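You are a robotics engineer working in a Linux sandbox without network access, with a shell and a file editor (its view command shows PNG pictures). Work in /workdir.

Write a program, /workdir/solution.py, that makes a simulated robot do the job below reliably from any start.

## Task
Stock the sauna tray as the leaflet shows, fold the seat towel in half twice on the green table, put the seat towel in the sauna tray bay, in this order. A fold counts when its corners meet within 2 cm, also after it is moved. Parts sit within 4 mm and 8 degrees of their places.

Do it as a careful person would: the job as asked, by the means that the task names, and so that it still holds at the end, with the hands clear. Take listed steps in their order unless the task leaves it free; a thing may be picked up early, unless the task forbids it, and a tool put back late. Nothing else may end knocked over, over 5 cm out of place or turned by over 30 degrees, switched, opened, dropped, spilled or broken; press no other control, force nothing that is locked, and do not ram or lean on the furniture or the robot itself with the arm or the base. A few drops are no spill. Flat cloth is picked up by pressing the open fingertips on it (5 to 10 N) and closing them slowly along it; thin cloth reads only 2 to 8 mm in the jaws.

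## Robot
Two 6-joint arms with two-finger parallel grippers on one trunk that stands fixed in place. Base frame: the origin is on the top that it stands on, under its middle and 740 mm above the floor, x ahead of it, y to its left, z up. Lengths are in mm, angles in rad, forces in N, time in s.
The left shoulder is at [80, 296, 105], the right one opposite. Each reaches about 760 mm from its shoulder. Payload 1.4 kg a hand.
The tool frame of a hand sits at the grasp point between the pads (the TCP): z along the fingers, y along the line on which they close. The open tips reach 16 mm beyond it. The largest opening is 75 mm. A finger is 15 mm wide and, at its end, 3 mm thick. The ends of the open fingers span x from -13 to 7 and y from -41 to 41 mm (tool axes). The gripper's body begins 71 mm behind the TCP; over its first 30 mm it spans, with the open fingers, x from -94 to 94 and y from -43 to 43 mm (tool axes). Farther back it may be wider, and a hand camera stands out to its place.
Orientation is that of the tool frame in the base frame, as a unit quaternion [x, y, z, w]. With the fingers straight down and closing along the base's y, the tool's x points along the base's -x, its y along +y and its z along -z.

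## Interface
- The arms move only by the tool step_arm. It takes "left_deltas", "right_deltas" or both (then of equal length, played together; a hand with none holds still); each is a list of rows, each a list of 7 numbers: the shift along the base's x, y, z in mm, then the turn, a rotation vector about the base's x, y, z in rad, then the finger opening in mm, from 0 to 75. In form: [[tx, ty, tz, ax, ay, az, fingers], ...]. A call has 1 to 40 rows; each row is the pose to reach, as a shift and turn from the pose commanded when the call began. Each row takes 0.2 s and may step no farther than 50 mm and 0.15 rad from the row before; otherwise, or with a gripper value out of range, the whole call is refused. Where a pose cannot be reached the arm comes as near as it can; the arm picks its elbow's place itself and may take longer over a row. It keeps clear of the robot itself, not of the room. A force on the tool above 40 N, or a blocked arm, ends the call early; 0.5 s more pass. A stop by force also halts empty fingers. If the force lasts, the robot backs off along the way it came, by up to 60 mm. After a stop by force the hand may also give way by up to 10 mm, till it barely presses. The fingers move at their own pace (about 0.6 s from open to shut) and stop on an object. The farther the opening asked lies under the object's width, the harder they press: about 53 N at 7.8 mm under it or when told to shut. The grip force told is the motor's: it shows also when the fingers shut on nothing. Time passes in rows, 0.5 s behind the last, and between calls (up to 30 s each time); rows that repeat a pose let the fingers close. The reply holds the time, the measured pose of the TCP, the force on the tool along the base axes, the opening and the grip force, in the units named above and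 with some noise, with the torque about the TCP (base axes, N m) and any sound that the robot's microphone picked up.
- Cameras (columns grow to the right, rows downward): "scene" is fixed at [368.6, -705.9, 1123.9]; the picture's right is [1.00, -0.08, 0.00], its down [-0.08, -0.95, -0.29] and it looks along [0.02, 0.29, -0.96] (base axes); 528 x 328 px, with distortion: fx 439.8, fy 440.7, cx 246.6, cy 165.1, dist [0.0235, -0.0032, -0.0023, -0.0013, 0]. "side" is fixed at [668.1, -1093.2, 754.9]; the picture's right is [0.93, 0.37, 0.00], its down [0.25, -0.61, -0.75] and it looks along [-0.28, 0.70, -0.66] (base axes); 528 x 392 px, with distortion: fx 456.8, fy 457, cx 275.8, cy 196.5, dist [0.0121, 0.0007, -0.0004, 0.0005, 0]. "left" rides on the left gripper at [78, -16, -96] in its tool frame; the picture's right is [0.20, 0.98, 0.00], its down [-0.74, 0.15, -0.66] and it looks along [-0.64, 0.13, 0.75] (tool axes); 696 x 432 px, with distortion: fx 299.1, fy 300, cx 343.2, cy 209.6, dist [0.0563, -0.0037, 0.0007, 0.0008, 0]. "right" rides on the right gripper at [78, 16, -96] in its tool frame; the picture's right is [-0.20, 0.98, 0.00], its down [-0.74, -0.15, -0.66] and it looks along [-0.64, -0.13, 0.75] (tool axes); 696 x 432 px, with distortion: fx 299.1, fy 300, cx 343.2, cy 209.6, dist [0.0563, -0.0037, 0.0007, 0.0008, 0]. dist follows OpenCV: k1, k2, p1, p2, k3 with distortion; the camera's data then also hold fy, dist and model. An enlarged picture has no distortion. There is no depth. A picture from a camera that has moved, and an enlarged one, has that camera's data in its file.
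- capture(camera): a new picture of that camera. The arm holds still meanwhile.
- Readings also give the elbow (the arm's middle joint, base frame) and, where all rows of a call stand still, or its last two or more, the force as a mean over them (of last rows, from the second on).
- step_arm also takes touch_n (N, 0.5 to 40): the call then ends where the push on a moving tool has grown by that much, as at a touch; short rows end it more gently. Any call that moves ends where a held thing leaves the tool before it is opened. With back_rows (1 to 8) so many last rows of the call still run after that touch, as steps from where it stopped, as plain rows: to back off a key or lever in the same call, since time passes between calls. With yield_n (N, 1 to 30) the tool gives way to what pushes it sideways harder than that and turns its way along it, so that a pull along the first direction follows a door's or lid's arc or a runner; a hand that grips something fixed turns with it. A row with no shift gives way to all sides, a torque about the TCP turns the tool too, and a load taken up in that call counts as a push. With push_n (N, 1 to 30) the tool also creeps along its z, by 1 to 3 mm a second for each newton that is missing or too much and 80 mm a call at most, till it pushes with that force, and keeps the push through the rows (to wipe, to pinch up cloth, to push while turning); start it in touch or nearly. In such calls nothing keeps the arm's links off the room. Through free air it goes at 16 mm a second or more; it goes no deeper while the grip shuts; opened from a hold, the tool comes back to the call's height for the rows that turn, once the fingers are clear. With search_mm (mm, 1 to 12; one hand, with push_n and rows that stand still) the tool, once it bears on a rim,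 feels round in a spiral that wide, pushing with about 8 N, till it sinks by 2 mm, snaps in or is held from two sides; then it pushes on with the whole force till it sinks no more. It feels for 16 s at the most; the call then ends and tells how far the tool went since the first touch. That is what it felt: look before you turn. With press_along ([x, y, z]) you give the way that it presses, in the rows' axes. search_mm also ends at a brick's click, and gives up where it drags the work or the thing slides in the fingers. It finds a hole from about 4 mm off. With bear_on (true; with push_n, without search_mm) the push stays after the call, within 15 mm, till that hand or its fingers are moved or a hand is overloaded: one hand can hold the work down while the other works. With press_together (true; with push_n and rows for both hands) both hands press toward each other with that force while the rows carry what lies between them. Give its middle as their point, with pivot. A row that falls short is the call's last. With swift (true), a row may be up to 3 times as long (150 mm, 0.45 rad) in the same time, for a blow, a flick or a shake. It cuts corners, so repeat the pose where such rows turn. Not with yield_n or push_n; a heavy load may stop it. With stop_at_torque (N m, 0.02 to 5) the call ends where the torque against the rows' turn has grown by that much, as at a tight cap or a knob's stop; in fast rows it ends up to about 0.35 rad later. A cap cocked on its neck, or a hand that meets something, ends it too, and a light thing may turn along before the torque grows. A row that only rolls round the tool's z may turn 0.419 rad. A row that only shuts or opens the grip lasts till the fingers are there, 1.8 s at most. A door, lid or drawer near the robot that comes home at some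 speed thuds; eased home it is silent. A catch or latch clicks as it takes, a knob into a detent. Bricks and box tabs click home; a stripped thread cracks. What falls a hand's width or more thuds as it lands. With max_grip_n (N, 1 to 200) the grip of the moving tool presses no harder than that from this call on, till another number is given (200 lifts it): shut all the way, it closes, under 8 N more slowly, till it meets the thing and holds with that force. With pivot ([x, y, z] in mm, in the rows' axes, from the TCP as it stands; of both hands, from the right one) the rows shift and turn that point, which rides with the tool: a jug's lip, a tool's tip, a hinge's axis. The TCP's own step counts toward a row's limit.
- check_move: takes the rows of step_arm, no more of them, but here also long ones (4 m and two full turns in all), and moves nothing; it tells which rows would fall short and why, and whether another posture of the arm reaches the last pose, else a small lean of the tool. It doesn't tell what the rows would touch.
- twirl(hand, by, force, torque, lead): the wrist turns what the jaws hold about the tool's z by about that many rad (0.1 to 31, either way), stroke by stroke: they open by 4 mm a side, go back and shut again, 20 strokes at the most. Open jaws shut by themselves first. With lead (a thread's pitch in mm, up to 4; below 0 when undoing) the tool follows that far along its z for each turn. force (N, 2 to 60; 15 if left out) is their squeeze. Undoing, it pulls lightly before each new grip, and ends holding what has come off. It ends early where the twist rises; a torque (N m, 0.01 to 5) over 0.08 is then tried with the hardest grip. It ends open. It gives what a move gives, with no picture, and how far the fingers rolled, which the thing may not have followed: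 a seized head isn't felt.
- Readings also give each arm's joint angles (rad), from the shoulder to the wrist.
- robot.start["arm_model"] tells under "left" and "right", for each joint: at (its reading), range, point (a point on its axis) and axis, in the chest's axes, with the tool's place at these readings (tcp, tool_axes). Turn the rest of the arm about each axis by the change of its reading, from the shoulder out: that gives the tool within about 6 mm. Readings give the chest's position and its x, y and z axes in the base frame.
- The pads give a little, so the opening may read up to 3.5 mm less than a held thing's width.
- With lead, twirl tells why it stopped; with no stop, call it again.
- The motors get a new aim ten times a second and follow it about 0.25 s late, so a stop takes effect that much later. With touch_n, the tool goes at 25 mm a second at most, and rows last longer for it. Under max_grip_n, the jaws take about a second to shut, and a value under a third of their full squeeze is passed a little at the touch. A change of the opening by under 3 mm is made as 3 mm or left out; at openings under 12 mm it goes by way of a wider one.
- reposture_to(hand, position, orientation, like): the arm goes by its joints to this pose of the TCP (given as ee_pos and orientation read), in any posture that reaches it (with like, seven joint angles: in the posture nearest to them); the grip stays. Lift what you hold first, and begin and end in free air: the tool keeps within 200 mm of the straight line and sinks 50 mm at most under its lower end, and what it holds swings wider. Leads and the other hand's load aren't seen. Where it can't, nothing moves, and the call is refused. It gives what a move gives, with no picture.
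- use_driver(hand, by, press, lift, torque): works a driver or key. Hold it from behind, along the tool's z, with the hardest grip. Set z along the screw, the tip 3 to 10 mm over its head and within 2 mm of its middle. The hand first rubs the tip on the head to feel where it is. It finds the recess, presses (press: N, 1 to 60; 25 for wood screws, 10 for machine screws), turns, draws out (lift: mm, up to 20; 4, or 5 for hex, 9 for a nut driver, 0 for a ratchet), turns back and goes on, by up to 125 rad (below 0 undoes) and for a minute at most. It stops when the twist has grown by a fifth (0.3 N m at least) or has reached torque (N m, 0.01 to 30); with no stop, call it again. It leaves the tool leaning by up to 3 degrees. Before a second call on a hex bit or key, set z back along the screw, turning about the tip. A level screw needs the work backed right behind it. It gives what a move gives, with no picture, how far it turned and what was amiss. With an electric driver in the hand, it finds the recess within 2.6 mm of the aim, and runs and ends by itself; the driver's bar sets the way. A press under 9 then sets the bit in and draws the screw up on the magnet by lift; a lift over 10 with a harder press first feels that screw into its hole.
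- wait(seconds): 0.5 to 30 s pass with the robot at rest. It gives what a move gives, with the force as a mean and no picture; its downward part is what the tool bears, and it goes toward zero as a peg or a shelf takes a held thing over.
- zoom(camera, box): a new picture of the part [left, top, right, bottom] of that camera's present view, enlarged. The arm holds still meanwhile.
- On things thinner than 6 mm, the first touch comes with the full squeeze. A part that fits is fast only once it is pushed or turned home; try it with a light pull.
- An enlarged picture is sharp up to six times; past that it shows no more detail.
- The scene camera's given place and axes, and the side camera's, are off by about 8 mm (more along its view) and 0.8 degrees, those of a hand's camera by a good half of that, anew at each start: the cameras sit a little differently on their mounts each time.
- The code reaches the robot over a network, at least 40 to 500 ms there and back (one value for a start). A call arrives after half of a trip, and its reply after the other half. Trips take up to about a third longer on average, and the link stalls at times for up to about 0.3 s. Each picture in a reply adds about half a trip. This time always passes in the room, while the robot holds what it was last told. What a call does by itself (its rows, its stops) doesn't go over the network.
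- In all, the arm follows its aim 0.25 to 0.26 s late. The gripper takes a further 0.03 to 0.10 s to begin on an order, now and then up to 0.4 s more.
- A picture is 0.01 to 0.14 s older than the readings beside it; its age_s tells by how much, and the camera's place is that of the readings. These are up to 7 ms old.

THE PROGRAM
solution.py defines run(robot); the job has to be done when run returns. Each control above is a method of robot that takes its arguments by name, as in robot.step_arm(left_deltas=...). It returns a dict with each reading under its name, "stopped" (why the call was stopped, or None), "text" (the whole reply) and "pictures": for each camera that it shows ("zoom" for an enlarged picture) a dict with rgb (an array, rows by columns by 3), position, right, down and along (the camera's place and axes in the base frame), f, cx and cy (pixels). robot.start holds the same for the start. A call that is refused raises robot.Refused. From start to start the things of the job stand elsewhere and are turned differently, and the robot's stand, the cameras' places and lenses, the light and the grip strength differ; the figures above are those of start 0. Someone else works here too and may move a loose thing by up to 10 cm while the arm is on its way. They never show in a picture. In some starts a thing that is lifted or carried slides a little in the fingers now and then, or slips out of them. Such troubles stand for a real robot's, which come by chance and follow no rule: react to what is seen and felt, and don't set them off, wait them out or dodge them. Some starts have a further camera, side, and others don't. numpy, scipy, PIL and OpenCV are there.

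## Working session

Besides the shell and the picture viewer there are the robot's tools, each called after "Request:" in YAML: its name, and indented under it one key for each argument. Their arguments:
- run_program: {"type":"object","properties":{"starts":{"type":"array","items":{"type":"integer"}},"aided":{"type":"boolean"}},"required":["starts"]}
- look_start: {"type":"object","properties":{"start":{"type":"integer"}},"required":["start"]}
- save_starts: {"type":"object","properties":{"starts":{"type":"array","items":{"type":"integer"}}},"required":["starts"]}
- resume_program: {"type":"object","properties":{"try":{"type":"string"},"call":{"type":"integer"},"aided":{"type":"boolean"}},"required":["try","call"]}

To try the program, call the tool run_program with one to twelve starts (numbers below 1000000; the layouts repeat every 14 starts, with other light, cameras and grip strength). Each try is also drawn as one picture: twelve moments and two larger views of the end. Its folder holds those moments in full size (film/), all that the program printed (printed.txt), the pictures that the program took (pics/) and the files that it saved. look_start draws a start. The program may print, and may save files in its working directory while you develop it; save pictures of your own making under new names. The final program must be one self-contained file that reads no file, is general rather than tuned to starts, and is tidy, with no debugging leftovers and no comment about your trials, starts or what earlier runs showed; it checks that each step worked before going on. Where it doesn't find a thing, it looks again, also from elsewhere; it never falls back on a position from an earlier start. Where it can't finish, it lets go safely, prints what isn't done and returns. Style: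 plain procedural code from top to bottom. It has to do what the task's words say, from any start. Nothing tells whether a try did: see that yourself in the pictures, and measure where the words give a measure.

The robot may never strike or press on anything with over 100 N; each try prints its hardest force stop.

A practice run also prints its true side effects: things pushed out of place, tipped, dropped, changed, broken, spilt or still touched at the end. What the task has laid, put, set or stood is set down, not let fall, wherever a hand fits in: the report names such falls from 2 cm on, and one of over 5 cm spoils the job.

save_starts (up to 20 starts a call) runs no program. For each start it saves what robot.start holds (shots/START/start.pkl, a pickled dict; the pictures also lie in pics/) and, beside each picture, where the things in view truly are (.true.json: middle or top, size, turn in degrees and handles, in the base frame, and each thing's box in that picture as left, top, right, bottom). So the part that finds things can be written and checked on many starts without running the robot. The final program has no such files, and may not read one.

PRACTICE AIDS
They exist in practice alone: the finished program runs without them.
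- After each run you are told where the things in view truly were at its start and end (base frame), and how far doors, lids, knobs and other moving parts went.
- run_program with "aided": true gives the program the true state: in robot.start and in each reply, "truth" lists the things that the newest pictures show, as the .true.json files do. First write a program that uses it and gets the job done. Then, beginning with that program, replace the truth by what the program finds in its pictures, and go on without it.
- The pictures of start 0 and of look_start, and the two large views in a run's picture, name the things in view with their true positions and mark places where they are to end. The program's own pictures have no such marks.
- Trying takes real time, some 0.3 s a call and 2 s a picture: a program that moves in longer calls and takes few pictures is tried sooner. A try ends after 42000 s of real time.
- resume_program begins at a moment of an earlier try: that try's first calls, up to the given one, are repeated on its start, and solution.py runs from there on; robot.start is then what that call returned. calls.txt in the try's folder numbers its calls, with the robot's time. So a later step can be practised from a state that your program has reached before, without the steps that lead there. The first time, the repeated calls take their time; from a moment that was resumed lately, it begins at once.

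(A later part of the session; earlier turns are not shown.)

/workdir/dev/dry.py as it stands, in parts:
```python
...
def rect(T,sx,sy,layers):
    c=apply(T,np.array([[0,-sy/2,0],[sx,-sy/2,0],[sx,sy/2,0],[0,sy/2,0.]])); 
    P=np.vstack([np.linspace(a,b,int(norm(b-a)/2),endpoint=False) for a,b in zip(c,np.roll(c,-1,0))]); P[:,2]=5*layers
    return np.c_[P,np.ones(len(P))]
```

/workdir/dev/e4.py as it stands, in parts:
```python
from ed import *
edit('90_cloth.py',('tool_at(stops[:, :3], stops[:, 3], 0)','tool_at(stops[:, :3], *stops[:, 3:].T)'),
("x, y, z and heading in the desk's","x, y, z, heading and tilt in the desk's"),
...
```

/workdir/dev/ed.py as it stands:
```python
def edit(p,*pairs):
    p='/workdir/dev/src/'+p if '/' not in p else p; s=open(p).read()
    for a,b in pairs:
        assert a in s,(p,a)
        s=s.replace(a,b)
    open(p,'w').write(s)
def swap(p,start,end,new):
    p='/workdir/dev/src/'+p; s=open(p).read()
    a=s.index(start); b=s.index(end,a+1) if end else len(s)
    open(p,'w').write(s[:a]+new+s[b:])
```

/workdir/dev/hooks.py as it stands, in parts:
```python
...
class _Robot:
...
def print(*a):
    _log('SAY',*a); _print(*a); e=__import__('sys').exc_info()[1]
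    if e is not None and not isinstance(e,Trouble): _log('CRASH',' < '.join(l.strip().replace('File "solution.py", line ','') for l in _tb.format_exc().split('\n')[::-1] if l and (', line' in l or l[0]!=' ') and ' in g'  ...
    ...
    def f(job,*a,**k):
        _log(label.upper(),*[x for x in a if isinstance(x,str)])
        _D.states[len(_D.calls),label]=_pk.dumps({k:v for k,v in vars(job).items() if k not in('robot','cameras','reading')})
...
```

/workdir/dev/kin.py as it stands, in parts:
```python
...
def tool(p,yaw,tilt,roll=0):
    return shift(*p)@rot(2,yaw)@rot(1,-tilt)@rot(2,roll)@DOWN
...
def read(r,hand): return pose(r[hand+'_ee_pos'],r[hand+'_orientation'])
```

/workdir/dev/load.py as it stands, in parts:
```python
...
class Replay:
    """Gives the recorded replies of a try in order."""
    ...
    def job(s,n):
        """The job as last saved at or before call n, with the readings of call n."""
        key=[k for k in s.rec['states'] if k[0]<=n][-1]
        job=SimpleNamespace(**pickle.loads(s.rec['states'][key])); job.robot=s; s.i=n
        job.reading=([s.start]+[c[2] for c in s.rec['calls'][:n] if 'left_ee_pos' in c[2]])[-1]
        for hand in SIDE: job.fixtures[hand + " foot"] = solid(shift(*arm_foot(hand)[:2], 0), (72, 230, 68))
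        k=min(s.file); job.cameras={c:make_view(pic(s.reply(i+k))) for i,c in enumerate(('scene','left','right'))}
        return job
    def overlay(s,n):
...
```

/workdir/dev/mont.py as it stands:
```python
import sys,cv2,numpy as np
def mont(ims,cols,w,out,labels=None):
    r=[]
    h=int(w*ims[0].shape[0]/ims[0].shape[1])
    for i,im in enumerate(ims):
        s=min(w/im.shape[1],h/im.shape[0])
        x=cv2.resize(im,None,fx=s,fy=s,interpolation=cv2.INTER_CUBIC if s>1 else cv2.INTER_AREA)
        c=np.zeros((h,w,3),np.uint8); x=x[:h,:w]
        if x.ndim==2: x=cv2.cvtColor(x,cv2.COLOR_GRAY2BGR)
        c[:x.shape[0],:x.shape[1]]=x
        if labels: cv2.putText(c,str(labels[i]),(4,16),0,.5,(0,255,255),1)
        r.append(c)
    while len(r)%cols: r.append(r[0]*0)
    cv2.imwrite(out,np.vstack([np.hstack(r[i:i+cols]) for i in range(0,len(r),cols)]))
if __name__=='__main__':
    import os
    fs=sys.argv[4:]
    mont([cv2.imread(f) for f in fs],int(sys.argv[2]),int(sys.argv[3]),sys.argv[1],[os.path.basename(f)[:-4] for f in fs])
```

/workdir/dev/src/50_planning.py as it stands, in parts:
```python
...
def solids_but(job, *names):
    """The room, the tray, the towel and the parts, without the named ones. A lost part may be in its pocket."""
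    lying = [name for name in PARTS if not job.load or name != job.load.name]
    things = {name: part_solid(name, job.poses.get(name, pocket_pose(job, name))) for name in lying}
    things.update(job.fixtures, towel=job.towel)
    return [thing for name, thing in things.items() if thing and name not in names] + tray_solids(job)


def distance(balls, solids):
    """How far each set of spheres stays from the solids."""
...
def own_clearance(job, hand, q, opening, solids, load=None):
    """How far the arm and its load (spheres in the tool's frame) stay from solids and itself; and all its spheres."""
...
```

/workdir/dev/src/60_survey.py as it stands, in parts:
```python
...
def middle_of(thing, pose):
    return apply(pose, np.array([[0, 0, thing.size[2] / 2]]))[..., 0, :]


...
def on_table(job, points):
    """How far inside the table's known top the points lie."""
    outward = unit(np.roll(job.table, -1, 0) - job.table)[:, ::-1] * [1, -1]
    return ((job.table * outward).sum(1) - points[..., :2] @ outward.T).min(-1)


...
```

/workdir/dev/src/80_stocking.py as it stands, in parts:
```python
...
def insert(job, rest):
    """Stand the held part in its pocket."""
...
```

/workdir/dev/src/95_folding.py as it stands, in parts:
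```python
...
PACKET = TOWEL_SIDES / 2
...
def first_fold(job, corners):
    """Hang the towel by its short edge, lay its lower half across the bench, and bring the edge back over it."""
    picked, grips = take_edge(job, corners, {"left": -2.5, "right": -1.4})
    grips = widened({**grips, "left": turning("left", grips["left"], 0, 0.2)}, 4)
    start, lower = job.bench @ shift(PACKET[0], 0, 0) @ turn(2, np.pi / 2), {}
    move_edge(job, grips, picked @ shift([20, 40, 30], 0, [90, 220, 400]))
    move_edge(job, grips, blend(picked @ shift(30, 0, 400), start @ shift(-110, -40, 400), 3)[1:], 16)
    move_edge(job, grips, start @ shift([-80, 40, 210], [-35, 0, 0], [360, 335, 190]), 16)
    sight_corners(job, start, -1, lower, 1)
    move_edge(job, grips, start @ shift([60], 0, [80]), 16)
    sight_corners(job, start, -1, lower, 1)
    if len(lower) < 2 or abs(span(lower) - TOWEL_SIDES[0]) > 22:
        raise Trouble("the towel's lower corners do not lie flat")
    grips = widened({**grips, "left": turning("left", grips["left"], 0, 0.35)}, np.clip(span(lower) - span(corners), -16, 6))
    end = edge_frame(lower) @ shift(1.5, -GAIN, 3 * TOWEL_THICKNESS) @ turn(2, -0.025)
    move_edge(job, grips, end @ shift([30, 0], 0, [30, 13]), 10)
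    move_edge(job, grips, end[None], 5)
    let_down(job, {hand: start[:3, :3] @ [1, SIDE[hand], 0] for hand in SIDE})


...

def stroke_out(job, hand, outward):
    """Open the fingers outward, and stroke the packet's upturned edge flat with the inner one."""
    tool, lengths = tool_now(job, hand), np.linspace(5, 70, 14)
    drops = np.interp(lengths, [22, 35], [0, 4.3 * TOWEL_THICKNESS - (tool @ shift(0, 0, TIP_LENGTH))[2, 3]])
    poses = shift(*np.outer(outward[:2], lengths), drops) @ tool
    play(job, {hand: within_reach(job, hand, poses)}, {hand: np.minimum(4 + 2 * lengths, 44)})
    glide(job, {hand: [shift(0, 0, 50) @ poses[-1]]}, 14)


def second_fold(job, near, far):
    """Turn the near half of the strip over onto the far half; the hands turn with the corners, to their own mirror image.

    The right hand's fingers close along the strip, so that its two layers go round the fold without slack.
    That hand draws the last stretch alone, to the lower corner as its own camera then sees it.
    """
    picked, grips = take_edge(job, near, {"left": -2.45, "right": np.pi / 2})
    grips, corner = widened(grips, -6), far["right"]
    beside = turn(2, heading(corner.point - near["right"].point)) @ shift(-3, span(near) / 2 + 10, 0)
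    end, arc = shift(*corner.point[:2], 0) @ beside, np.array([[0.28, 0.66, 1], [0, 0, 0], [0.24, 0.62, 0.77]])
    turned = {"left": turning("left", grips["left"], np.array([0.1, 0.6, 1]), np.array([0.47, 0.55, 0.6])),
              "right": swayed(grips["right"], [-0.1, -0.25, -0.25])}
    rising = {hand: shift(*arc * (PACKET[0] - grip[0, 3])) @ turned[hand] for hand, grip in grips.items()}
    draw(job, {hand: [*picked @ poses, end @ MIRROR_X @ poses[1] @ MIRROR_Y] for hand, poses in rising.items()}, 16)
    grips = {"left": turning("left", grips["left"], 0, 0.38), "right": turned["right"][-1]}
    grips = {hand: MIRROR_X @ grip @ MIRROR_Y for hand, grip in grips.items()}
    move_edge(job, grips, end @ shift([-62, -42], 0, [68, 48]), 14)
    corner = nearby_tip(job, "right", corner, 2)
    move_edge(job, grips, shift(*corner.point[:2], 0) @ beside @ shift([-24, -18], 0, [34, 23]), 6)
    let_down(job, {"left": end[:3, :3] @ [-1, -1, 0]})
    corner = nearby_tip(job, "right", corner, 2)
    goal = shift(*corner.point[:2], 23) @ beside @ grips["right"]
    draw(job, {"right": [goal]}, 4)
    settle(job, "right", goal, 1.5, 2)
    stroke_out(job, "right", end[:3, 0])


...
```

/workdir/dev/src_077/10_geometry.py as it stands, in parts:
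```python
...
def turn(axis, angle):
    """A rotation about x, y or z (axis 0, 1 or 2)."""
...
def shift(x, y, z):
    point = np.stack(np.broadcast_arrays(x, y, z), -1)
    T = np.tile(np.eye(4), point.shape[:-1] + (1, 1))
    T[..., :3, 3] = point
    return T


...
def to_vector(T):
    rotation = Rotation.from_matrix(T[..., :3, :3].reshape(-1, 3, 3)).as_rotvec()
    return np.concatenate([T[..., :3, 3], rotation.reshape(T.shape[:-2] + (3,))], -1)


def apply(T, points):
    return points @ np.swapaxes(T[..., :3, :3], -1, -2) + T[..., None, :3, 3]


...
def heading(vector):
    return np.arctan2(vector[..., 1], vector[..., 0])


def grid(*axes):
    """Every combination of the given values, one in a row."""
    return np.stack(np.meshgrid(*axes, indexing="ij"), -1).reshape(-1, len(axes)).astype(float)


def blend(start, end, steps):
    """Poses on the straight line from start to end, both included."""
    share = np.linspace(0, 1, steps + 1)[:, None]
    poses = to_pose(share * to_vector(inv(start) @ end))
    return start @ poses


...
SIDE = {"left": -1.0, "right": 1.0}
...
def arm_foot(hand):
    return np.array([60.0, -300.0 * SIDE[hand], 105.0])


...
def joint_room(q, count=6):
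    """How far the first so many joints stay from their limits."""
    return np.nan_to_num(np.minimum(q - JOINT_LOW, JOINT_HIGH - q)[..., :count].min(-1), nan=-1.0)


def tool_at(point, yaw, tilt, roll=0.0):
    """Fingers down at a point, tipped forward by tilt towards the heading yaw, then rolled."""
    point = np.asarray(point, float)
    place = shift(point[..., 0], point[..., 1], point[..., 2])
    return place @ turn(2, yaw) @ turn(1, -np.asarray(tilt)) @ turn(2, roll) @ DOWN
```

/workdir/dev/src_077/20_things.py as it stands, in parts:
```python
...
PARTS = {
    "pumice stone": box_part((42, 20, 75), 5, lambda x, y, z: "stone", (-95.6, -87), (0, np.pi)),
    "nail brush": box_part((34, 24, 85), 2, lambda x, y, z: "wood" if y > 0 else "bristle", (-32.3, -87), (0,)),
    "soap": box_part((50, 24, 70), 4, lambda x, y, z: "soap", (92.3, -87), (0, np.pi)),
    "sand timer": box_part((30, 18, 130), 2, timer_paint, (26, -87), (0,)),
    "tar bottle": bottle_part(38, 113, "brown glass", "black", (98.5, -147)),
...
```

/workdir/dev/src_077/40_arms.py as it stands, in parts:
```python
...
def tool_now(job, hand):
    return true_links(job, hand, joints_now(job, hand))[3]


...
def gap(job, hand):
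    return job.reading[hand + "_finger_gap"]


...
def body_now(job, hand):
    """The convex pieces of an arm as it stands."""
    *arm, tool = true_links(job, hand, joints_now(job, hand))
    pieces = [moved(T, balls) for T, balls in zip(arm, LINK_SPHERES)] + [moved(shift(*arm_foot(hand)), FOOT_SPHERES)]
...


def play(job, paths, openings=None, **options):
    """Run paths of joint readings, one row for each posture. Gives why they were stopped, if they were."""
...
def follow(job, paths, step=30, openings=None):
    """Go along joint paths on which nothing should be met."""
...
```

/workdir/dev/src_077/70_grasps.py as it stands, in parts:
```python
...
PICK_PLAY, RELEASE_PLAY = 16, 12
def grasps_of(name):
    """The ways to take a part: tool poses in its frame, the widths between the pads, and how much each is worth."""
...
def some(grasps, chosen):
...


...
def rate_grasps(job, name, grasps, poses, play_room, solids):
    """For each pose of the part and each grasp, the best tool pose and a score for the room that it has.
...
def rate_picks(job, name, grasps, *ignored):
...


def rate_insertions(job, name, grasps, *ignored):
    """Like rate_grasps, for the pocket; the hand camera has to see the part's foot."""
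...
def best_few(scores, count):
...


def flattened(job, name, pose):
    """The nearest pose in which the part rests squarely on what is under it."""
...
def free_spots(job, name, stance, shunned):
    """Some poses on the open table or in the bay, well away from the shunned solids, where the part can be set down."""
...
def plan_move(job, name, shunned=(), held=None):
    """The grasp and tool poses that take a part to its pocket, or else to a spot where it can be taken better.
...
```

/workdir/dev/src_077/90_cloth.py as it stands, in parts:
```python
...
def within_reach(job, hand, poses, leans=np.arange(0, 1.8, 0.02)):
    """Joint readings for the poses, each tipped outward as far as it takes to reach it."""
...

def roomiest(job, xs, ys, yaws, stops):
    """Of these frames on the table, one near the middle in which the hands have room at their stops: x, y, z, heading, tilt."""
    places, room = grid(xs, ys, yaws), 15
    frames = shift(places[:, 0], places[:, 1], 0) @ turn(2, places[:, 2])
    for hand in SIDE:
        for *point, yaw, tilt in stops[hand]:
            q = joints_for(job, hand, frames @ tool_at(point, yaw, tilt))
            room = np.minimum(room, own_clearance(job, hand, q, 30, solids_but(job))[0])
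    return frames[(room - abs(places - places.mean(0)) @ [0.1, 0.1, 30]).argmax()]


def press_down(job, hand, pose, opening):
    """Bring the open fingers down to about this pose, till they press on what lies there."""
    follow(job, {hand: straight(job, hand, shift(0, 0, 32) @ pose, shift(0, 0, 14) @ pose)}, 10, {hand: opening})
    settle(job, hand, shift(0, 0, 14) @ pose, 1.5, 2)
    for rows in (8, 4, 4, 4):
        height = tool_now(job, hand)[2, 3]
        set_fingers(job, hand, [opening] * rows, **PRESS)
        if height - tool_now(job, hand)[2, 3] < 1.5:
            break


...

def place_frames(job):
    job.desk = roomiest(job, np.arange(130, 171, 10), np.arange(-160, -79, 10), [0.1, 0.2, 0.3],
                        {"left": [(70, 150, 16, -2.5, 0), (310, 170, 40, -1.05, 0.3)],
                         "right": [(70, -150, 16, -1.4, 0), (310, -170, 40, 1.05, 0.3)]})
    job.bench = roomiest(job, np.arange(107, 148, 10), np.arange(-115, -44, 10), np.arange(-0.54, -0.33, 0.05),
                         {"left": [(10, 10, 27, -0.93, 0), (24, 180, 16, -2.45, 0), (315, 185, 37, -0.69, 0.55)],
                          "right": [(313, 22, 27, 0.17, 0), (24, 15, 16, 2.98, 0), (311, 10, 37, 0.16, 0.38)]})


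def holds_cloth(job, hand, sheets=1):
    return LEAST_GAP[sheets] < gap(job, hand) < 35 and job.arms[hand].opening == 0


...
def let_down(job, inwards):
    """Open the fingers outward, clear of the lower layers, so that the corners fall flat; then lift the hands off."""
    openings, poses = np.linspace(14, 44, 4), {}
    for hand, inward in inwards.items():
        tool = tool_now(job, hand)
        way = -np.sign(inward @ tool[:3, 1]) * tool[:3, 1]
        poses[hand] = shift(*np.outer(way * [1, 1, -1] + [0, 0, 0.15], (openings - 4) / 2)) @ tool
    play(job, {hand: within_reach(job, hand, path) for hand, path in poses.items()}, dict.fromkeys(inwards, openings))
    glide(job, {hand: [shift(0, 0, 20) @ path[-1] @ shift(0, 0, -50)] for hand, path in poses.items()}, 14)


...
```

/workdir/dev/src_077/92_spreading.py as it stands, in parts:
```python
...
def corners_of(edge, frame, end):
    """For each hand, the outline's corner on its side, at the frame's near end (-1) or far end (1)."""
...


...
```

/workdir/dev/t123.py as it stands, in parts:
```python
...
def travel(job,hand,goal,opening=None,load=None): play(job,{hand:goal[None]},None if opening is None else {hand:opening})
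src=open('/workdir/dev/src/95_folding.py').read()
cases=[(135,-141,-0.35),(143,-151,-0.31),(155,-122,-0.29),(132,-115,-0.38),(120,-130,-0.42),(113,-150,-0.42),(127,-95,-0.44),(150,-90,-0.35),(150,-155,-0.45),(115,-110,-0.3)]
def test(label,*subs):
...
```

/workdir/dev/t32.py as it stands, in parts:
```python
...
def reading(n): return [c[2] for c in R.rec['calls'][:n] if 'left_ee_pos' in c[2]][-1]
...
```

```bash
cd /workdir && cat > dev/t124.py <<'EOF'
exec(open('/workdir/dev/t123.py').read().split("A,B=")[0])
names=['f0','f1','f2','f3','rail','motor','cam','brk','upper','fore','wrist']
def glide(job,goals,step=22):
    paths={}
    for hand,poses in goals.items():
        c=[tool_now(job,hand),*poses]; paths[hand]=within_reach(job,hand,np.vstack([blend(a,b,8) for a,b in zip(c,c[1:])]))
        room=own_clearance(job,hand,paths[hand],5,solids_but(job))[0]; i=room.argmin()
        if room[i]<12:
            k=job.reading; job.reading=dict(k); job.reading[hand+'_joint angles']=np.insert(paths[hand][i],2,0)
            d=sorted((round(float(distance(b,[s]))),n,m) for b,n in zip(body_now(job,hand),names) for m,s in job.fixtures.items() if s and n!='upper')[0]
            print('   ',hand,i,len(room),round(room[i]),d,'joint',round(400*joint_room(paths[hand][i])),paths[hand][i],tool_now(job,hand)[:3,3].round()); job.reading=k
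    follow(job,paths,step)
for c in list(cases):
    cases=[c]
    test(str(c),('0.1, 0.47)','0.25, 0.5)'),('[0.47, 0.55, 0.6]','[0.5, 0.55, 0.6]'),('[0.1, 0.6, 1]','[0.35, 0.65, 1]'))
EOF
python dev/t124.py
```

```text
    right 0 36 10 (35, 'cam', 'right foot') joint 239 [ 1.16 -0.21  2.46  0.74  1.77 -0.35] [ 180. -128.   25.]
(135, -141, -0.35)   7/ 14
    right 0 9 9 (8, 'f1', 'leaflet') joint 51 [ 0.16  0.92  0.82  1.41  1.39 -0.78] [ 506. -223.   37.]
(143, -151, -0.31)   5/ 14
    left 8 9 -8 (-8, 'wrist', 'wall') joint 46 [ 0.51  0.9   0.61  1.17  1.15 -0.39] [507.   4. 113.]
    right 8 9 12 (12, 'wrist', 'leaflet') joint 96 [ 0.31  0.72  1.16  1.3   1.39 -0.8 ] [ 451. -169.   44.]
    right 0 9 -21 (-24, 'f1', 'leaflet') joint 40 [ 0.23  0.99  0.7   1.43  1.39 -0.88] [ 518. -189.   37.]
(155, -122, -0.29) -24/ 16
(132, -115, -0.38)  15/ 28
    right 3 36 6 (29, 'cam', 'right foot') joint 268 [ 1.1  -0.2   2.39  0.84  1.81  0.13] [ 176. -131.   35.]
(120, -130, -0.42)   6/ 22
    right 5 36 -5 (37, 'cam', 'right foot') joint 252 [ 1.01 -0.28  2.41  0.91  1.8   0.18] [ 177. -156.   42.]
(113, -150, -0.42)  -4/ 15
(127, -95, -0.44)  13/ 27
    left 8 9 -17 (-17, 'wrist', 'wall') joint 57 [ 0.49  0.88  0.64  1.17  1.13 -0.48] [508.  15. 113.]
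    right 0 9 -16 (-21, 'f1', 'leaflet') joint 56 [ 0.22  0.92  0.82  1.4   1.3  -0.98] [ 507. -183.   37.]
(150, -90, -0.35) -21/ 27
    right 0 36 8 (39, 'cam', 'right foot') joint 233 [ 1.04 -0.23  2.47  0.74  1.77 -0.36] [ 196. -146.   25.]
    left 17 18 5 (5, 'rail', 'leaflet') joint 45 [ 0.7   1.08  0.61  0.81  1.15 -0.36] [ 496. -119.   42.]
    left 0 9 1 (-5, 'f3', 'leaflet') joint 55 [ 0.67  1.07  0.64  0.75  1.13 -0.38] [ 515. -113.   48.]
(150, -155, -0.45)  -5/ 14
    left 8 9 10 (10, 'wrist', 'wall') joint 34 [ 0.54  0.89  0.59  1.33  1.17 -0.38] [470.  11. 115.]
    right 0 9 10 (4, 'f1', 'leaflet') joint 106 [ 0.23  0.75  1.12  1.27  1.3  -1.01] [ 476. -185.   37.]
(115, -110, -0.3)   4/ 26
```

```bash
cd /workdir/dev && python - <<'EOF'
from ed import *
edit('95_folding.py',('0.1, 0.47)','0.25, 0.5)'),('[0.47, 0.55, 0.6]','[0.5, 0.55, 0.6]'),('[0.1, 0.6, 1]','[0.35, 0.65, 1]'))
swap('95_folding.py','def stroke_out','def second_fold','''def stroke_out(job, hand, outward):
    """Open the fingers outward, and stroke the packet's upturned edge flat with the inner one, as far as there is room."""
    lengths = np.linspace(5, 55, 11)
    openings = np.interp(lengths, [0, 20, 35, 55], [4, 44, 44, 26])
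    path = within_reach(job, hand, shift(*np.outer(outward, lengths)) @ tool_now(job, hand))
    count = max(np.cumprod(own_clearance(job, hand, path, 40, solids_but(job))[0] > 3).sum(), 3)
    play(job, {hand: path[:count]}, {hand: openings[:count]})
    glide(job, {hand: [shift(0, 0, 50) @ tool_now(job, hand)]}, 14)


''')
edit('90_cloth.py',("[shift(0, 0, 20) @ path[-1] @ shift(0, 0, -50)]","[shift(0, 0, 45) @ path[-1] @ shift(0, 0, -20)]"))
EOF
cd /workdir; cat > dev/t125.py <<'EOF'
exec(open('/workdir/dev/load.py').read())
for d in sorted(glob.glob('/workdir/runs/07[07]*/rec.pkl')):
    rec=pickle.load(open(d,'rb')); j=pickle.loads(list(rec['states'].values())[-1]); f=j['fixtures']
    W=inv(f['wall'].inverse); n=W[:2,1]; L=inv(f['leaflet'].inverse); h=f['leaflet'].half
    print(d[14:26],'wall',round(float((W[:2,3]-200*n-[500,50])@n)),round(float(heading(W[:3,0])),3),'leaflet corner',apply(L,np.array([[-h[0],-h[1],-h[2]+30]]))[0],round(float(heading(L[:3,0])),2),to_vector(j['bench'])[[0,1,5]] if j.get('bench') is not None else '',to_vector(j['desk'])[[0,1,5]] if j.get('bench') is not None else '',list(f)[6:])
EOF
python dev/t125.py
```

```text
070_start144 wall 83 -0.787 leaflet corner [ 594.8  -176.38    0.29] -0.88   []
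070_start145 wall 92 -0.803 leaflet corner [ 495.24 -125.09    0.36] -0.86   []
070_start146 wall 83 -0.773 leaflet corner [ 571.77 -178.29    0.94] -0.76 [ 127.   -105.     -0.44] [ 150.  -120.     0.2] []
070_start147 wall 91 -0.786 leaflet corner [ 513.92 -190.56    0.55] -0.8 [ 127.   -105.     -0.44] [ 150.  -120.     0.2] []
070_start148 wall 91 -0.761 leaflet corner [ 500.98 -201.35    0.6 ] -0.75 [ 127.   -105.     -0.44] [ 140.  -120.     0.2] []
070_start149 wall 78 -0.794 leaflet corner [ 508.48 -199.23    0.43] -0.64 [ 127.   -105.     -0.44] [ 150.  -120.     0.2] []
070_start150 wall 86 -0.794 leaflet corner [ 603.64 -204.02    0.3 ] -0.85 [ 127.   -105.     -0.44] [ 150.  -120.     0.2] []
070_start151 wall 85 -0.792 leaflet corner [ 511.74 -177.67    0.39] -0.84 [ 127.   -105.     -0.44] [ 150.  -120.     0.2] []
070_start152 wall 80 -0.8 leaflet corner [ 516.17 -148.72    0.73] -0.81 [ 127.   -105.     -0.44] [ 150.  -120.     0.2] []
070_start153 wall 88 -0.786 leaflet corner [ 620.84 -226.83    0.67] -0.91 [ 127.   -105.     -0.44] [ 150.  -120.     0.2] []
070_start154 wall 90 -0.784 leaflet corner [ 556.2  -192.45    0.44] -0.82   []
070_start155 wall 89 -0.787 leaflet corner [ 544.11 -207.9     0.47] -0.72   []
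077_start156 wall 85 -0.754 leaflet corner [ 553.79 -184.29    0.26] -0.81 [ 127.   -105.     -0.44] [ 150.  -120.     0.2] []
077_start159 wall 87 -0.854 leaflet corner [ 504.2  -115.22    0.47] -0.86 [137.   -85.    -0.39] [ 150.  -120.     0.2] []
077_start163 wall 72 -0.776 leaflet corner [ 516.09 -183.44    0.46] -0.64 [ 127.   -105.     -0.44] [ 150.  -120.     0.2] []
077_start165 wall 80 -0.803 leaflet corner [ 510.39 -176.57    0.2 ] -0.84 [ 127.   -105.     -0.44] [ 150.  -120.     0.2] []
077_start168 wall 79 -0.784 leaflet corner [ 559.89 -190.96    0.73] -0.82 [ 127.   -105.     -0.44] [ 150.  -120.     0.2] []
077_start169 wall 90 -0.793 leaflet corner [ 546.56 -211.46    0.43] -0.72   []
```

```bash
cd /workdir; grep -n "def tool_at" -A8 dev/src/*.py; cat > dev/t126.py <<'EOF'
exec(open('/workdir/dev/t123.py').read().split("src=open")[0])
B=shift(128,-125,0)@turn(2,-0.4); edge=rect(B,343,192,2); edge[:,:3]+=B[:3,1]*96
_p=play
def play(job,paths,*a,**k):
    _p(job,paths,*a,**k); s=[]
    for h in paths:
        T=inv(B)@tool_now(job,h); s.append('%s %s yaw %.2f tilt %.2f sway %.2f gap %.0f'%(h[0],T[:3,3].round(),heading(-T[:3,0]),np.arcsin(-T[2,0]),np.arctan2(-T[2,1],-T[2,2]),gap(job,h)))
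    print(' | '.join(s))
second_fold(job,corners_of(edge,B,-1),corners_of(edge,B,1))
T=tool_at([0,0,0],0.3,0.2)@turn(0,0.1); print(heading(-T[:3,0]),np.arcsin(-T[2,0]),np.arctan2(-T[2,1],-T[2,2]))
EOF
python dev/t126.py
```

```text
dev/src/10_geometry.py:123:def tool_at(point, yaw, tilt, roll=0.0):
dev/src/10_geometry.py-124-    """Fingers down at a point, tipped forward by tilt towards the heading yaw, then rolled."""
dev/src/10_geometry.py-125-    point = np.asarray(point, float)
dev/src/10_geometry.py-126-    place = shift(point[..., 0], point[..., 1], point[..., 2])
dev/src/10_geometry.py-127-    return place @ turn(2, yaw) @ turn(1, -np.asarray(tilt)) @ turn(2, roll) @ DOWN
l [  5. 190. 124.] yaw -2.45 tilt 0.00 sway -0.10 gap 75
l [  5. 190.  64.] yaw -2.45 tilt 0.00 sway -0.10 gap 75
l [  7. 189.  33.] yaw -2.45 tilt 0.00 sway -0.10 gap 56
l [  7. 189.  24.] yaw -2.45 tilt 0.00 sway -0.10 gap 56
l [  7. 189.  24.] yaw -2.45 tilt 0.00 sway -0.10 gap 56
l [ 17. 177.  23.] yaw -2.45 tilt 0.00 sway -0.32 gap 15
l [ 20. 173.  25.] yaw -2.45 tilt 0.00 sway -0.32 gap 5
l [ 24. 177.  23.] yaw -2.30 tilt 0.47 sway -0.36 gap 5
r [ -5.  22. 124.] yaw 1.57 tilt 0.10 sway 0.10 gap 75
r [-5. 22. 64.] yaw 1.57 tilt 0.10 sway 0.10 gap 75
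r [ 8. 23. 34.] yaw 1.57 tilt 0.20 sway 0.07 gap 75
r [ 8. 23. 24.] yaw 1.57 tilt 0.20 sway 0.07 gap 75
r [ 8. 23. 24.] yaw 1.57 tilt 0.20 sway 0.07 gap 75
r [33. 23. 23.] yaw 1.57 tilt 0.20 sway 0.32 gap 15
r [38. 23. 25.] yaw 1.57 tilt 0.20 sway 0.32 gap 5
l [221. 185. 109.] yaw -1.10 tilt 0.58 sway 0.31 gap 5 | r [212.  35. 101.] yaw 1.57 tilt 0.20 sway -0.07 gap 5
l [272. 183.  67.] yaw -0.58 tilt 0.46 sway 0.32 gap 5 | r [255.  35.  70.] yaw 1.57 tilt 0.20 sway -0.07 gap 5
l [296. 183.  42.] yaw -0.58 tilt 0.52 sway 0.30 gap 5 | r [279.  35.  45.] yaw 1.57 tilt 0.20 sway -0.07 gap 5
l [309. 197.  50.] yaw -0.59 tilt 0.55 sway 0.29 gap 44
l [305. 207. 111.] yaw -0.61 tilt 0.63 sway 0.26 gap 44
r [297.  35.  45.] yaw 1.57 tilt 0.20 sway -0.07 gap 5
r [352.  35.  45.] yaw 1.57 tilt 0.20 sway -0.07 gap 26
r [352.  35.  95.] yaw 1.57 tilt 0.20 sway -0.07 gap 26
0.3 0.20000000000000012 0.09999999999999999
```

```bash
cd /workdir/dev && python - <<'EOF'
from ed import *
edit('95_folding.py',('''    openings = np.interp(lengths, [0, 20, 35, 55], [4, 44, 44, 26])
    path = within_reach(job, hand, shift(*np.outer(outward, lengths)) @ tool_now(job, hand))
''','''    openings, drops = np.interp(lengths, [0, 20, 35, 55], [4, 44, 44, 26]), np.interp(lengths, [20, 30], [0, -6])
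    path = within_reach(job, hand, shift(*np.outer(outward[:2], lengths), drops) @ tool_now(job, hand))
'''),
("job.bench @ shift(PACKET[0], 0, 0) @ turn(2, np.pi / 2), {}","job.bench @ shift(PACKET[0] - 14, 25, 0) @ turn(2, np.pi / 2 - 0.06), {}"))
swap('90_cloth.py','def roomiest','def press_down','''def roomiest(job, xs, ys, yaws, stops, enough):
    """Of these frames on the table, one near the middle in which the hands have enough room at their stops.

    A stop gives x, y, z, heading, tilt and sway.
    """
    places, room = grid(xs, ys, yaws), enough
    frames = shift(places[:, 0], places[:, 1], 0) @ turn(2, places[:, 2])
    for hand in SIDE:
        for *point, yaw, tilt, sway in stops[hand]:
            q = within_reach(job, hand, frames @ tool_at(point, yaw, tilt) @ turn(0, sway), np.arange(0, 0.3, 0.03))
            room = np.minimum(room, own_clearance(job, hand, q, 30, solids_but(job))[0])
    return frames[(room - abs(places - places.mean(0)) @ [0.1, 0.1, 30]).argmax()]


''')
swap('90_cloth.py','def place_frames','def holds_cloth','''def place_frames(job):
    job.desk = roomiest(job, np.arange(130, 171, 10), np.arange(-160, -79, 10), [0.1, 0.2, 0.3],
                        {"left": [(70, 150, 16, -2.5, 0, 0), (310, 170, 40, -1.05, 0.3, 0)],
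                         "right": [(70, -150, 16, -1.4, 0, 0), (310, -170, 40, 1.05, 0.3, 0)]}, 15)
    job.bench = roomiest(job, np.arange(80, 161, 8), np.arange(-160, -79, 8), np.arange(-0.55, -0.24, 0.05),
                         {"left": [(24, 177, 23, -2.3, 0.47, -0.36), (315, 190, 45, -0.55, 0.38, 0.3), (305, 207, 111, -0.55, 0.38, 0.3)],
                          "right": [(-20, 22, 64, 1.57, 0.1, 0.1), (55, 23, 40, 1.57, 0.2, 0.27), (325, 35, 40, 1.57, 0.2, -0.07)]}, 30)


''')
EOF
cd /workdir; cat > dev/t127.py <<'EOF'
exec(open('/workdir/dev/t123.py').read().split("src=open")[0])
rng=np.random.default_rng(0)
for d in sorted(glob.glob('/workdir/runs/07[07]*/rec.pkl')):
    if d[23:26] not in ('145','147','148','149','152','153','159','163'): continue
    j=pickle.loads(list(pickle.load(open(d,'rb'))['states'].values())[-1]); job.fixtures.update({k:j['fixtures'][k] for k in ('wall','leaflet')})
    t=time.time(); place_frames(job); t=time.time()-t; out=[]
    for dx,dy,da in ((0,0,0),(14,14,0),(-14,-14,0),(14,-14,0),(-14,14,0),(0,0,0.06),(0,0,-0.06)):
        B=job.bench@shift(dx+170,dy,0)@turn(2,da)@shift(-170,0,0); edge=rect(B,343,192,2); edge[:,:3]+=B[:3,1]*96
        job.reading=keep; job.room=job.pair=99
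        for h in SIDE: job.arms[h].opening=44
        try: second_fold(job,corners_of(edge,B,-1),corners_of(edge,B,1)); out.append('%3.0f/%3.0f'%(job.room,distance(np.c_[edge[:,:3],0*edge[:,0]],[job.fixtures['leaflet']])))
        except Trouble as e: out.append(''.join(w[:2] for w in str(e).split()[:6]))
    print(d[23:26],'%.1fs'%t,to_vector(job.bench)[[0,1,5]],to_vector(job.desk)[[0,1,5]],' | '.join(out))
EOF
python dev/t127.py
```

```text
145 0.2s [ 128.   -112.     -0.25] [ 150.  -120.     0.2]  12/ 18 |   6/  5 |   6/ 32 |   7/  5 |   3/ 32 |   7/ 22 |   9/ 13
147 0.2s [ 136.  -104.    -0.4] [ 150.  -120.     0.2]  15/ 40 |   3/ 26 |  10/ 54 |  13/ 26 |  10/ 54 |  14/ 43 |  22/ 35
148 0.2s [ 128.  -104.    -0.4] [ 140.  -120.     0.2]  10/ 40 |   2/ 26 |   7/ 53 |  10/ 26 |   3/ 53 |   7/ 42 |  12/ 36
149 0.2s [ 136.  -104.    -0.4] [ 150.  -120.     0.2]   6/ 38 |   5/ 24 |  10/ 52 |  12/ 24 |   7/ 52 |   9/ 41 |  13/ 34
152 0.2s [ 128.  -104.    -0.4] [ 150.  -120.     0.2]  16/ 33 |  21/ 19 |   7/ 47 |  10/ 19 |   3/ 47 |  13/ 39 |  18/ 26
153 0.2s [ 136.  -104.    -0.4] [ 150.  -120.     0.2]  18/149 |  22/136 |  10/163 |  13/136 |  10/163 |  15/152 |  24/145
159 0.2s [ 128.   -112.     -0.25] [ 150.  -120.     0.2]  14/ 24 |  -2/ 11 |   6/ 38 |   6/ 11 |   3/ 38 |   7/ 29 |   8/ 18
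163 0.2s [ 136.  -104.    -0.4] [ 150.  -120.     0.2]  18/ 39 |   5/ 25 |  10/ 53 |  13/ 25 |  10/ 53 |  12/ 43 |  19/ 34
```

```bash
cd /workdir; sed -i 's/shift(PACKET\[0\] - 14, 25, 0)/shift(PACKET[0] - 15, 16, 0)/' dev/src/95_folding.py; sh dev/sum.sh 077 "SAY|PLAN|END" 130 | grep -A40 start169 | tail -22; ls runs | grep -E "start(120|145)"; sed -n 1,75p dev/src/20_things.py
```

```text
== /workdir/runs/077_start169/log.txt
53 t120 PLAN pumice stone pocket 14 t24 h67 w20
61 t138 SAY Trying again: the pumice stone has slid in the fingers.
82 t183 PLAN pumice stone pocket 13 t6 h67 w20
103 t232 PLAN nail brush relay 14 t0 h53 w24
118 t272 PLAN nail brush pocket 15 t12 h61 w24
139 t322 PLAN soap pocket 3 t30 h62 w24
161 t377 PLAN sand timer relay 3 t138 h74 w30
175 t418 PLAN sand timer relay 5 t84 h74 w30
190 t457 PLAN sand timer relay 4 t66 h74 w30
198 t477 SAY Trying again: the sand timer slipped in the fingers.
221 t521 SAY Trying again: the hand has no way to take the sand timer.
234 t551 SAY Trying again: the hand has no way to take the sand timer.
247 t580 SAY Trying again: the hand has no way to take the sand timer.
260 t608 SAY Trying again: the hand has no way to take the sand timer.
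277 t653 SAY Stopped because the hand has no way to take the sand timer. Not done: the sand timer is not stocked; the tar bottle i
277 t653 END cpu 141 rss 488 3
061_start120
063_start120
065_start120
070_start145


# ---------------------------------------------------------------- the things

# Colours relative to the table's green: log(red / green), log(blue / green), log(brightness).
COLOURS = {
    "table": (0.0, 0.0, 0.0),
    "brown glass": (0.5, -0.14, -0.5),
    "black": (0.27, 0.17, -0.65),
    "white": (0.14, 0.23, 0.6),
    "label": (0.17, 0.13, 0.45),
    "blue": (-0.29, 0.67, 0.1),
    "green": (-0.31, -0.33, -0.2),
    "yellow": (0.32, -0.84, 0.17),
    "orange": (0.5, -0.74, -0.16),
    "brown cap": (0.59, -0.23, -0.25),
    "soap": (0.32, 0.09, -0.72),
    "wood": (0.26, -0.04, 0.48),
    "bristle": (0.2, 0.03, 0.22),
    "pink": (0.82, 0.42, 0.33),
    "stone": (0.16, 0.19, 0.14),
    "insert": (0.35, 0.1, -0.38),
    "tray": (0.49, -0.16, 0.05),
    "paper": (0.15, 0.22, 0.7),
    "wall": (0.82, 0.09, -0.3),
}
ROUGH = {"stone": True, "bristle": True, "wood": False}
PALE = ("white", "label", "wood", "bristle", "stone", "paper")
GREY = np.array([0.15, 0.22], np.float32)
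COLOUR_INDEX = {name: i for i, name in enumerate(COLOURS)}


def rounded_box(size, radius):
    """Vertices of an upright box with rounded edges."""
    size = np.array(size, float)
    directions = unit(grid([0, 0.5, 1], [0, 0.5, 1], [0, 0.5, 1])[1:])
    corner = size / 2 - radius + radius * directions
    return np.vstack([corner * sign for sign in grid([-1, 1], [-1, 1], [-1, 1])]) + [0, 0, size[2] / 2]


def rings(profile, count=48):
    """Vertices of a solid of revolution, from its (radius, height) pairs."""
    angle = np.arange(count) * 2 * np.pi / count
    return np.vstack([np.c_[r * np.cos(angle), r * np.sin(angle), np.full(count, z)] for r, z in profile])


def box_skin(size, paint, step):
    """Rows of point, normal, area and colour that cover an upright box."""
    rows = []
    for axis in range(3):
        counts = [1 if i == axis else max(2, round(size[i] / step)) for i in range(3)]
        face = grid(*[(np.arange(n) + 0.5) / n - 0.5 for n in counts]) * size + [0, 0, size[2] / 2]
        area = np.prod(size) / size[axis] / len(face)
        for normal in (np.eye(3)[axis], -np.eye(3)[axis]):
            rows += [[*p, *normal, area, COLOUR_INDEX[paint(*p)]] for p in face + normal * size[axis] / 2]
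    return np.array(rows)


def box_thing(size, radius, paint, step, **more):
    return SimpleNamespace(size=np.array(size, float), round=False, pieces=[rounded_box(size, radius)], edges=None,
                           skin=box_skin(size, paint, step), **more)


def box_part(size, radius, paint, pocket, turns):
    """A box-shaped part; turns are the headings in its pocket that look the same."""
    return box_thing(size, radius, paint, 7, pocket=pocket, turns=np.array(turns))


def bottle_part(width, height, body, cap, pocket):
    r, neck, shoulder, label = width / 2, height - 16.0, height - 28.0, (height - 72.0, height - 42.0)
    bands = [(0, 0, r, 0, body), (r, 0, r, label[0], body), (r, label[0], r, label[1], "label"),
             (r, label[1], r, shoulder, body), (r, shoulder, 10, neck, body),
             (10, neck, 10, height, cap), (10, height, 0, height, cap)]
    rows = []
    for r0, z0, r1, z1, colour in bands:
```

```bash
cd /workdir; grep -n "^PARTS" -A16 dev/src/20_things.py; for r in 065_start120 070_start145; do echo $r; grep -E "SAY|PLAN|END" runs/$r/log.txt | cut -c1-120 | tail -12; done; cat > dev/t128.py <<'EOF'
exec(open('/workdir/dev/load.py').read())
ims=[]
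for name in ('077_start169','065_start120','070_start145'):
    R=Replay(name); job=R.job(len(R.rec['calls'])); job.barred=[]
    part=[n for n in PARTS if n not in job.stocked][0]; P=job.poses.get(part)
    n=max(k for k,e in R.looks.items() if e[2]=='right'); ims.append(R.overlay(n))
    if P is None: print(name,part,'lost'); continue
    g=grasps_of(part); t,s=rate_picks(job,part,g); print(name,part,middle_of(PARTS[part],P),P[:3,2],P[:3,0],np.isfinite(s).sum(),s.max(),plan_move(job,part).score)
mont(ims,3,560,'/workdir/tmp/m.png',['']*3)
EOF
python dev/t128.py
```

```text
94:PARTS = {
95-    "pumice stone": box_part((42, 20, 75), 5, lambda x, y, z: "stone", (-95.6, -87), (0, np.pi)),
96-    "nail brush": box_part((34, 24, 85), 2, lambda x, y, z: "wood" if y > 0 else "bristle", (-32.3, -87), (0,)),
97-    "soap": box_part((50, 24, 70), 4, lambda x, y, z: "soap", (92.3, -87), (0, np.pi)),
98-    "sand timer": box_part((30, 18, 130), 2, timer_paint, (26, -87), (0,)),
99-    "tar bottle": bottle_part(38, 113, "brown glass", "black", (98.5, -147)),
100-    "birch bottle": bottle_part(29, 98, "green", "yellow", (33, -147)),
101-    "honey bottle": bottle_part(41, 80, "orange", "brown cap", (-30.3, -147)),
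102-    "lotion bottle": bottle_part(34, 103, "white", "blue", (-96.5, -147)),
103-}
104:PARTS["nail brush"].pieces = [rounded_box((34, 12, 85), 3) + [0, 6, 0], rounded_box((29.5, 12, 81), 1) + [0, -6, 2]]
105-
106-# The tray's frame: origin under its middle, y from the pockets towards the bay.
107-TRAY_SIZE, TRAY_FLOOR, BAY_SIZE, BAY_MIDDLE = (270.0, 360.0, 30.0), 5.0, (256.0, 235.0), (0.0, 55.5)
108-
109-
110-def edge_line(start, end, step):
111-    """Rows of point and direction along a straight edge."""
112-    start, end = np.array(start, float), np.array(end, float)
113-    count = max(2, int(norm(end - start) / step))
114-    share = (np.arange(count)[:, None] + 0.5) / count
115-    return np.c_[start + share * (end - start), np.tile(unit(end - start), (count, 1))]
116-
117-
118-def edge_rectangle(x, y, z, width, depth, step):
119-    corners = np.array([[-1, -1, 0], [1, -1, 0], [1, 1, 0], [-1, 1, 0]]) * [width / 2, depth / 2, 0] + [x, y, z]
120-    return np.vstack([edge_line(corners[i - 1], corners[i], step) for i in range(4)])
065_start120
210 t147 SAY Trying again: the hand has no way to take the pumice stone.
474 t305 SAY Trying again: the hand has no way to take the pumice stone.
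739 t451 SAY Trying again: the hand has no way to take the pumice stone.
1006 t610 SAY Stopped because the hand has no way to take the pumice stone. Not done: the pumice stone is not stocked; t
1006 t610 END cpu 214 rss 532 0
070_start145
55 t60 PLAN pumice stone pocket 15 t0 h59 w20
76 t93 PLAN nail brush pocket 14 t36 h61 w24
99 t128 PLAN soap pocket 7 t30 h62 w24
120 t160 PLAN sand timer relay 4 t90 h66 w30
135 t186 PLAN sand timer relay 9 t60 h66 w30
149 t211 PLAN sand timer pocket 14 t24 h74 w18
152 t220 SAY Trying again: the sand timer is no longer where it was.
184 t250 SAY Trying again: the hand has no way to take the sand timer.
197 t272 SAY Trying again: the hand has no way to take the sand timer.
210 t295 SAY Trying again: the hand has no way to take the sand timer.
226 t332 SAY Stopped because the hand has no way to take the sand timer. Not done: the sand timer is not stocked; the ta
226 t332 END cpu 59 rss 385 3
077_start169 sand timer [ 587.57 -484.67   11.58] [ 0.14  0.99 -0.  ] [ 0.99 -0.14 -0.01] 0 -inf -inf
065_start120 pumice stone [ 145.13 -284.01   37.46] [-0. -0.  1.] [0.89 0.46 0.  ] 0 -inf -inf
070_start145 sand timer [88.78 80.66 14.  ] [-0.95  0.32  0.  ] [-0.   -0.01  1.  ] 174 7.8337309543919185 -inf
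```

View /workdir/tmp/m.png

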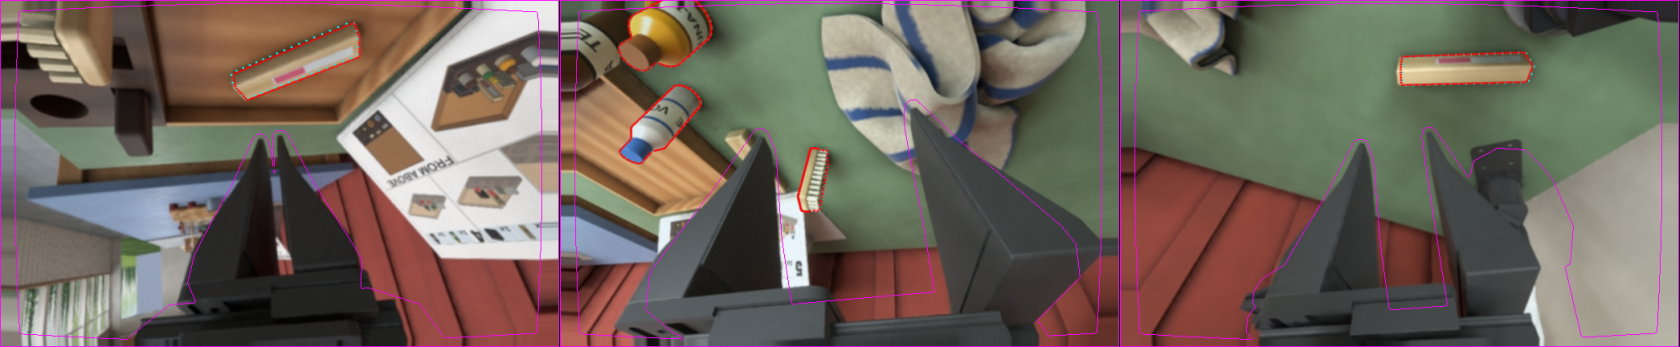

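```bash
cd /workdir; cat > dev/t129.py <<'EOF'
exec(open('/workdir/dev/load.py').read())
R=Replay('070_start145'); job=R.job(len(R.rec['calls'])); job.barred=[]; part='sand timer'
_r=rate_relays
def rate_relays(job,name,grasps,takers,onward,spots):
    r=_r(job,name,grasps,takers,onward,spots); G=grasps.tool[takers]
    print(len(takers),np.isfinite(onward).sum(),len(spots),np.isfinite(r[1]).sum(),r[1].max(),sorted(set(np.degrees(np.arccos(-G[:,2,2])).round().tolist())),sorted(set(G[:,2,3].tolist()))); return r
print(plan_move(job,part).score, on_table(job,np.array([[400,-100,0.],[300,-300,0]])), job.poses.keys())
print(flattened(job,part,job.poses[part]))
EOF
python dev/t129.py; grep -n "def joint_room" -B2 -A8 dev/src/10_geometry.py; sed -n 76,93p dev/src/20_things.py
```

```text
40 9 400 0 -inf [78.0, 84.0, 90.0, 96.0, 102.0, 108.0, 114.0, 120.0, 126.0, 138.0] [42.0, 50.0, 58.0, 66.0, 74.0, 82.0, 90.0]
80 9 400 0 -inf [42.0, 48.0, 54.0, 60.0, 66.0, 72.0, 78.0, 84.0, 90.0] [18.0, 26.0, 34.0, 42.0, 50.0, 58.0, 66.0, 74.0, 82.0, 90.0, 98.0, 106.0, 114.0, 122.0]
40 0 400 0 -inf [78.0, 84.0, 90.0, 96.0, 102.0, 108.0, 114.0, 120.0, 126.0, 138.0] [42.0, 50.0, 58.0, 66.0, 74.0, 82.0, 90.0]
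40 9 400 0 -inf [78.0, 84.0, 90.0, 96.0, 102.0, 108.0, 114.0, 120.0, 126.0, 138.0] [42.0, 50.0, 58.0, 66.0, 74.0, 82.0, 90.0]
80 9 400 0 -inf [42.0, 48.0, 54.0, 60.0, 66.0, 72.0, 78.0, 84.0, 90.0] [18.0, 26.0, 34.0, 42.0, 50.0, 58.0, 66.0, 74.0, 82.0, 90.0, 98.0, 106.0, 114.0, 122.0]
40 0 400 0 -inf [78.0, 84.0, 90.0, 96.0, 102.0, 108.0, 114.0, 120.0, 126.0, 138.0] [42.0, 50.0, 58.0, 66.0, 74.0, 82.0, 90.0]
-inf [270.42 222.38] dict_keys(['lotion bottle', 'honey bottle', 'birch bottle', 'tar bottle', 'pumice stone', 'nail brush', 'soap', 'sand timer'])
[[ -0.     0.32  -0.95 150.35]
 [ -0.     0.95   0.32  59.84]
 [  1.     0.    -0.    15.  ]
 [  0.     0.     0.     1.  ]]
116-
117-
118:def joint_room(q, count=6):
119-    """How far the first so many joints stay from their limits."""
120-    return np.nan_to_num(np.minimum(q - JOINT_LOW, JOINT_HIGH - q)[..., :count].min(-1), nan=-1.0)
121-
122-
123-def tool_at(point, yaw, tilt, roll=0.0):
124-    """Fingers down at a point, tipped forward by tilt towards the heading yaw, then rolled."""
125-    point = np.asarray(point, float)
126-    place = shift(point[..., 0], point[..., 1], point[..., 2])
        length = np.hypot(r1 - r0, z1 - z0)
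        count = int(np.ceil(length / 10))
        for share, angle in grid((np.arange(count) + 0.5) / count, np.arange(10) * np.pi / 5):
            radius, out = r0 + share * (r1 - r0), np.array([np.cos(angle), np.sin(angle)])
            rows.append([*radius * out, z0 + share * (z1 - z0), *out * (z1 - z0) / length, (r0 - r1) / length,
                         radius * np.pi / 5 * length / count, COLOUR_INDEX[colour]])
    pieces = [rings([(r - 1, 0), (r, 1), (r, shoulder), (10, neck)]), rings([(10, neck), (10, height)])]
    return SimpleNamespace(size=np.array([width, width, height], float), round=True, pieces=pieces, edges=None,
                           skin=np.array(rows), pocket=pocket, turns=np.arange(24) * np.pi / 12)


def timer_paint(x, y, z):
    if y > -8.9 or abs(x) > 5 or not 42 < z < 123:
        return "wood"
    return "pink" if z < 77 else "white"


# The parts in the order of the leaflet's steps, each with its pocket in the tray's frame.
```

```bash
cd /workdir; cat > dev/t129.py <<'EOF'
exec(open('/workdir/dev/load.py').read())
R=Replay('070_start145'); job=R.job(len(R.rec['calls'])); job.barred=[]; part='sand timer'
g=grasps_of(part); pl,d=rate_insertions(job,part,g); s=best_few(d,12)
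desc=lambda i:'t%d h%d w%d'%(np.degrees(np.arctan2(-g.tool[i,2,0],-g.tool[i,2,2])),g.tool[i,2,3],g.width[i])
print([(desc(i),round(d[i])) for i in s])
spots=free_spots(job,part,np.eye(4),()); sol=solids_but(job,part)
a=rate_grasps(job,part,some(g,s),spots,PICK_PLAY,sol)[1].max(1); print(np.isfinite(a).sum(),a.max())
k=np.argsort(-a)[:150]; print(np.percentile(norm(spots[k,:2,3]-arm_foot('right')[:2],axis=1),[0,25,50,75,100]))
t=best_few(rate_picks(job,part,g)[1]+g.worth,40); print([desc(i) for i in t])
b=rate_grasps(job,part,some(g,t),spots,PICK_PLAY,sol)[1]; print(np.isfinite(b).sum(),b.max())
im=np.zeros((900,900,3),np.uint8)
for P,x,y in zip(spots,a,b.max(1)): cv2.circle(im,(int(P[0,3]+100),int(150-P[1,3]*0.85)),4,(255*int(np.isfinite(x)),80,255*int(np.isfinite(y))),-1)
for q in sol:
    C=apply(inv(q.inverse),np.array([[-1,-1,0],[1,-1,0],[1,1,0],[-1,1,0]])*q.half); cv2.polylines(im,[np.int32(np.c_[C[:,0]+100,150-C[:,1]*0.85])],True,(0,255,0))
cv2.imwrite('/workdir/tmp/m.png',cv2.resize(im,(600,600),interpolation=cv2.INTER_AREA))
EOF
python dev/t129.py
```

```text
[('t24 h98 w18', 15), ('t24 h90 w18', 15), ('t24 h82 w18', 15), ('t24 h74 w18', 15), ('t30 h74 w18', 15), ('t30 h82 w18', 15), ('t36 h74 w18', 15), ('t18 h82 w18', 11), ('t42 h74 w18', 3)]
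158 15.855310835207609
[141.51 292.11 432.41 489.   567.82]
['t-89 h66 w18', 't-96 h74 w18', 't-89 h58 w18', 't-96 h66 w18', 't-83 h58 w18', 't-101 h74 w18', 't-101 h66 w18', 't-96 h58 w18', 't-89 h50 w18', 't-101 h82 w18', 't-108 h74 w18', 't-83 h50 w18', 't-108 h66 w18', 't138 h58 w18', 't-114 h74 w18', 't-101 h58 w18', 't-108 h82 w18', 't-114 h66 w18', 't-119 h74 w18', 't-126 h74 w18', 't-96 h50 w18', 't-119 h66 w18', 't-126 h66 w18', 't-89 h42 w18', 't-77 h50 w18', 't-114 h82 w18', 't-89 h74 w18', 't-108 h58 w18', 't-83 h42 w18', 't-119 h82 w18', 't-126 h82 w18', 't-96 h82 w18', 't-114 h58 w18', 't138 h50 w18', 't-83 h66 w18', 't-101 h50 w18', 't-108 h90 w18', 't-126 h58 w18', 't-119 h58 w18', 't-96 h42 w18']
0 -inf
```

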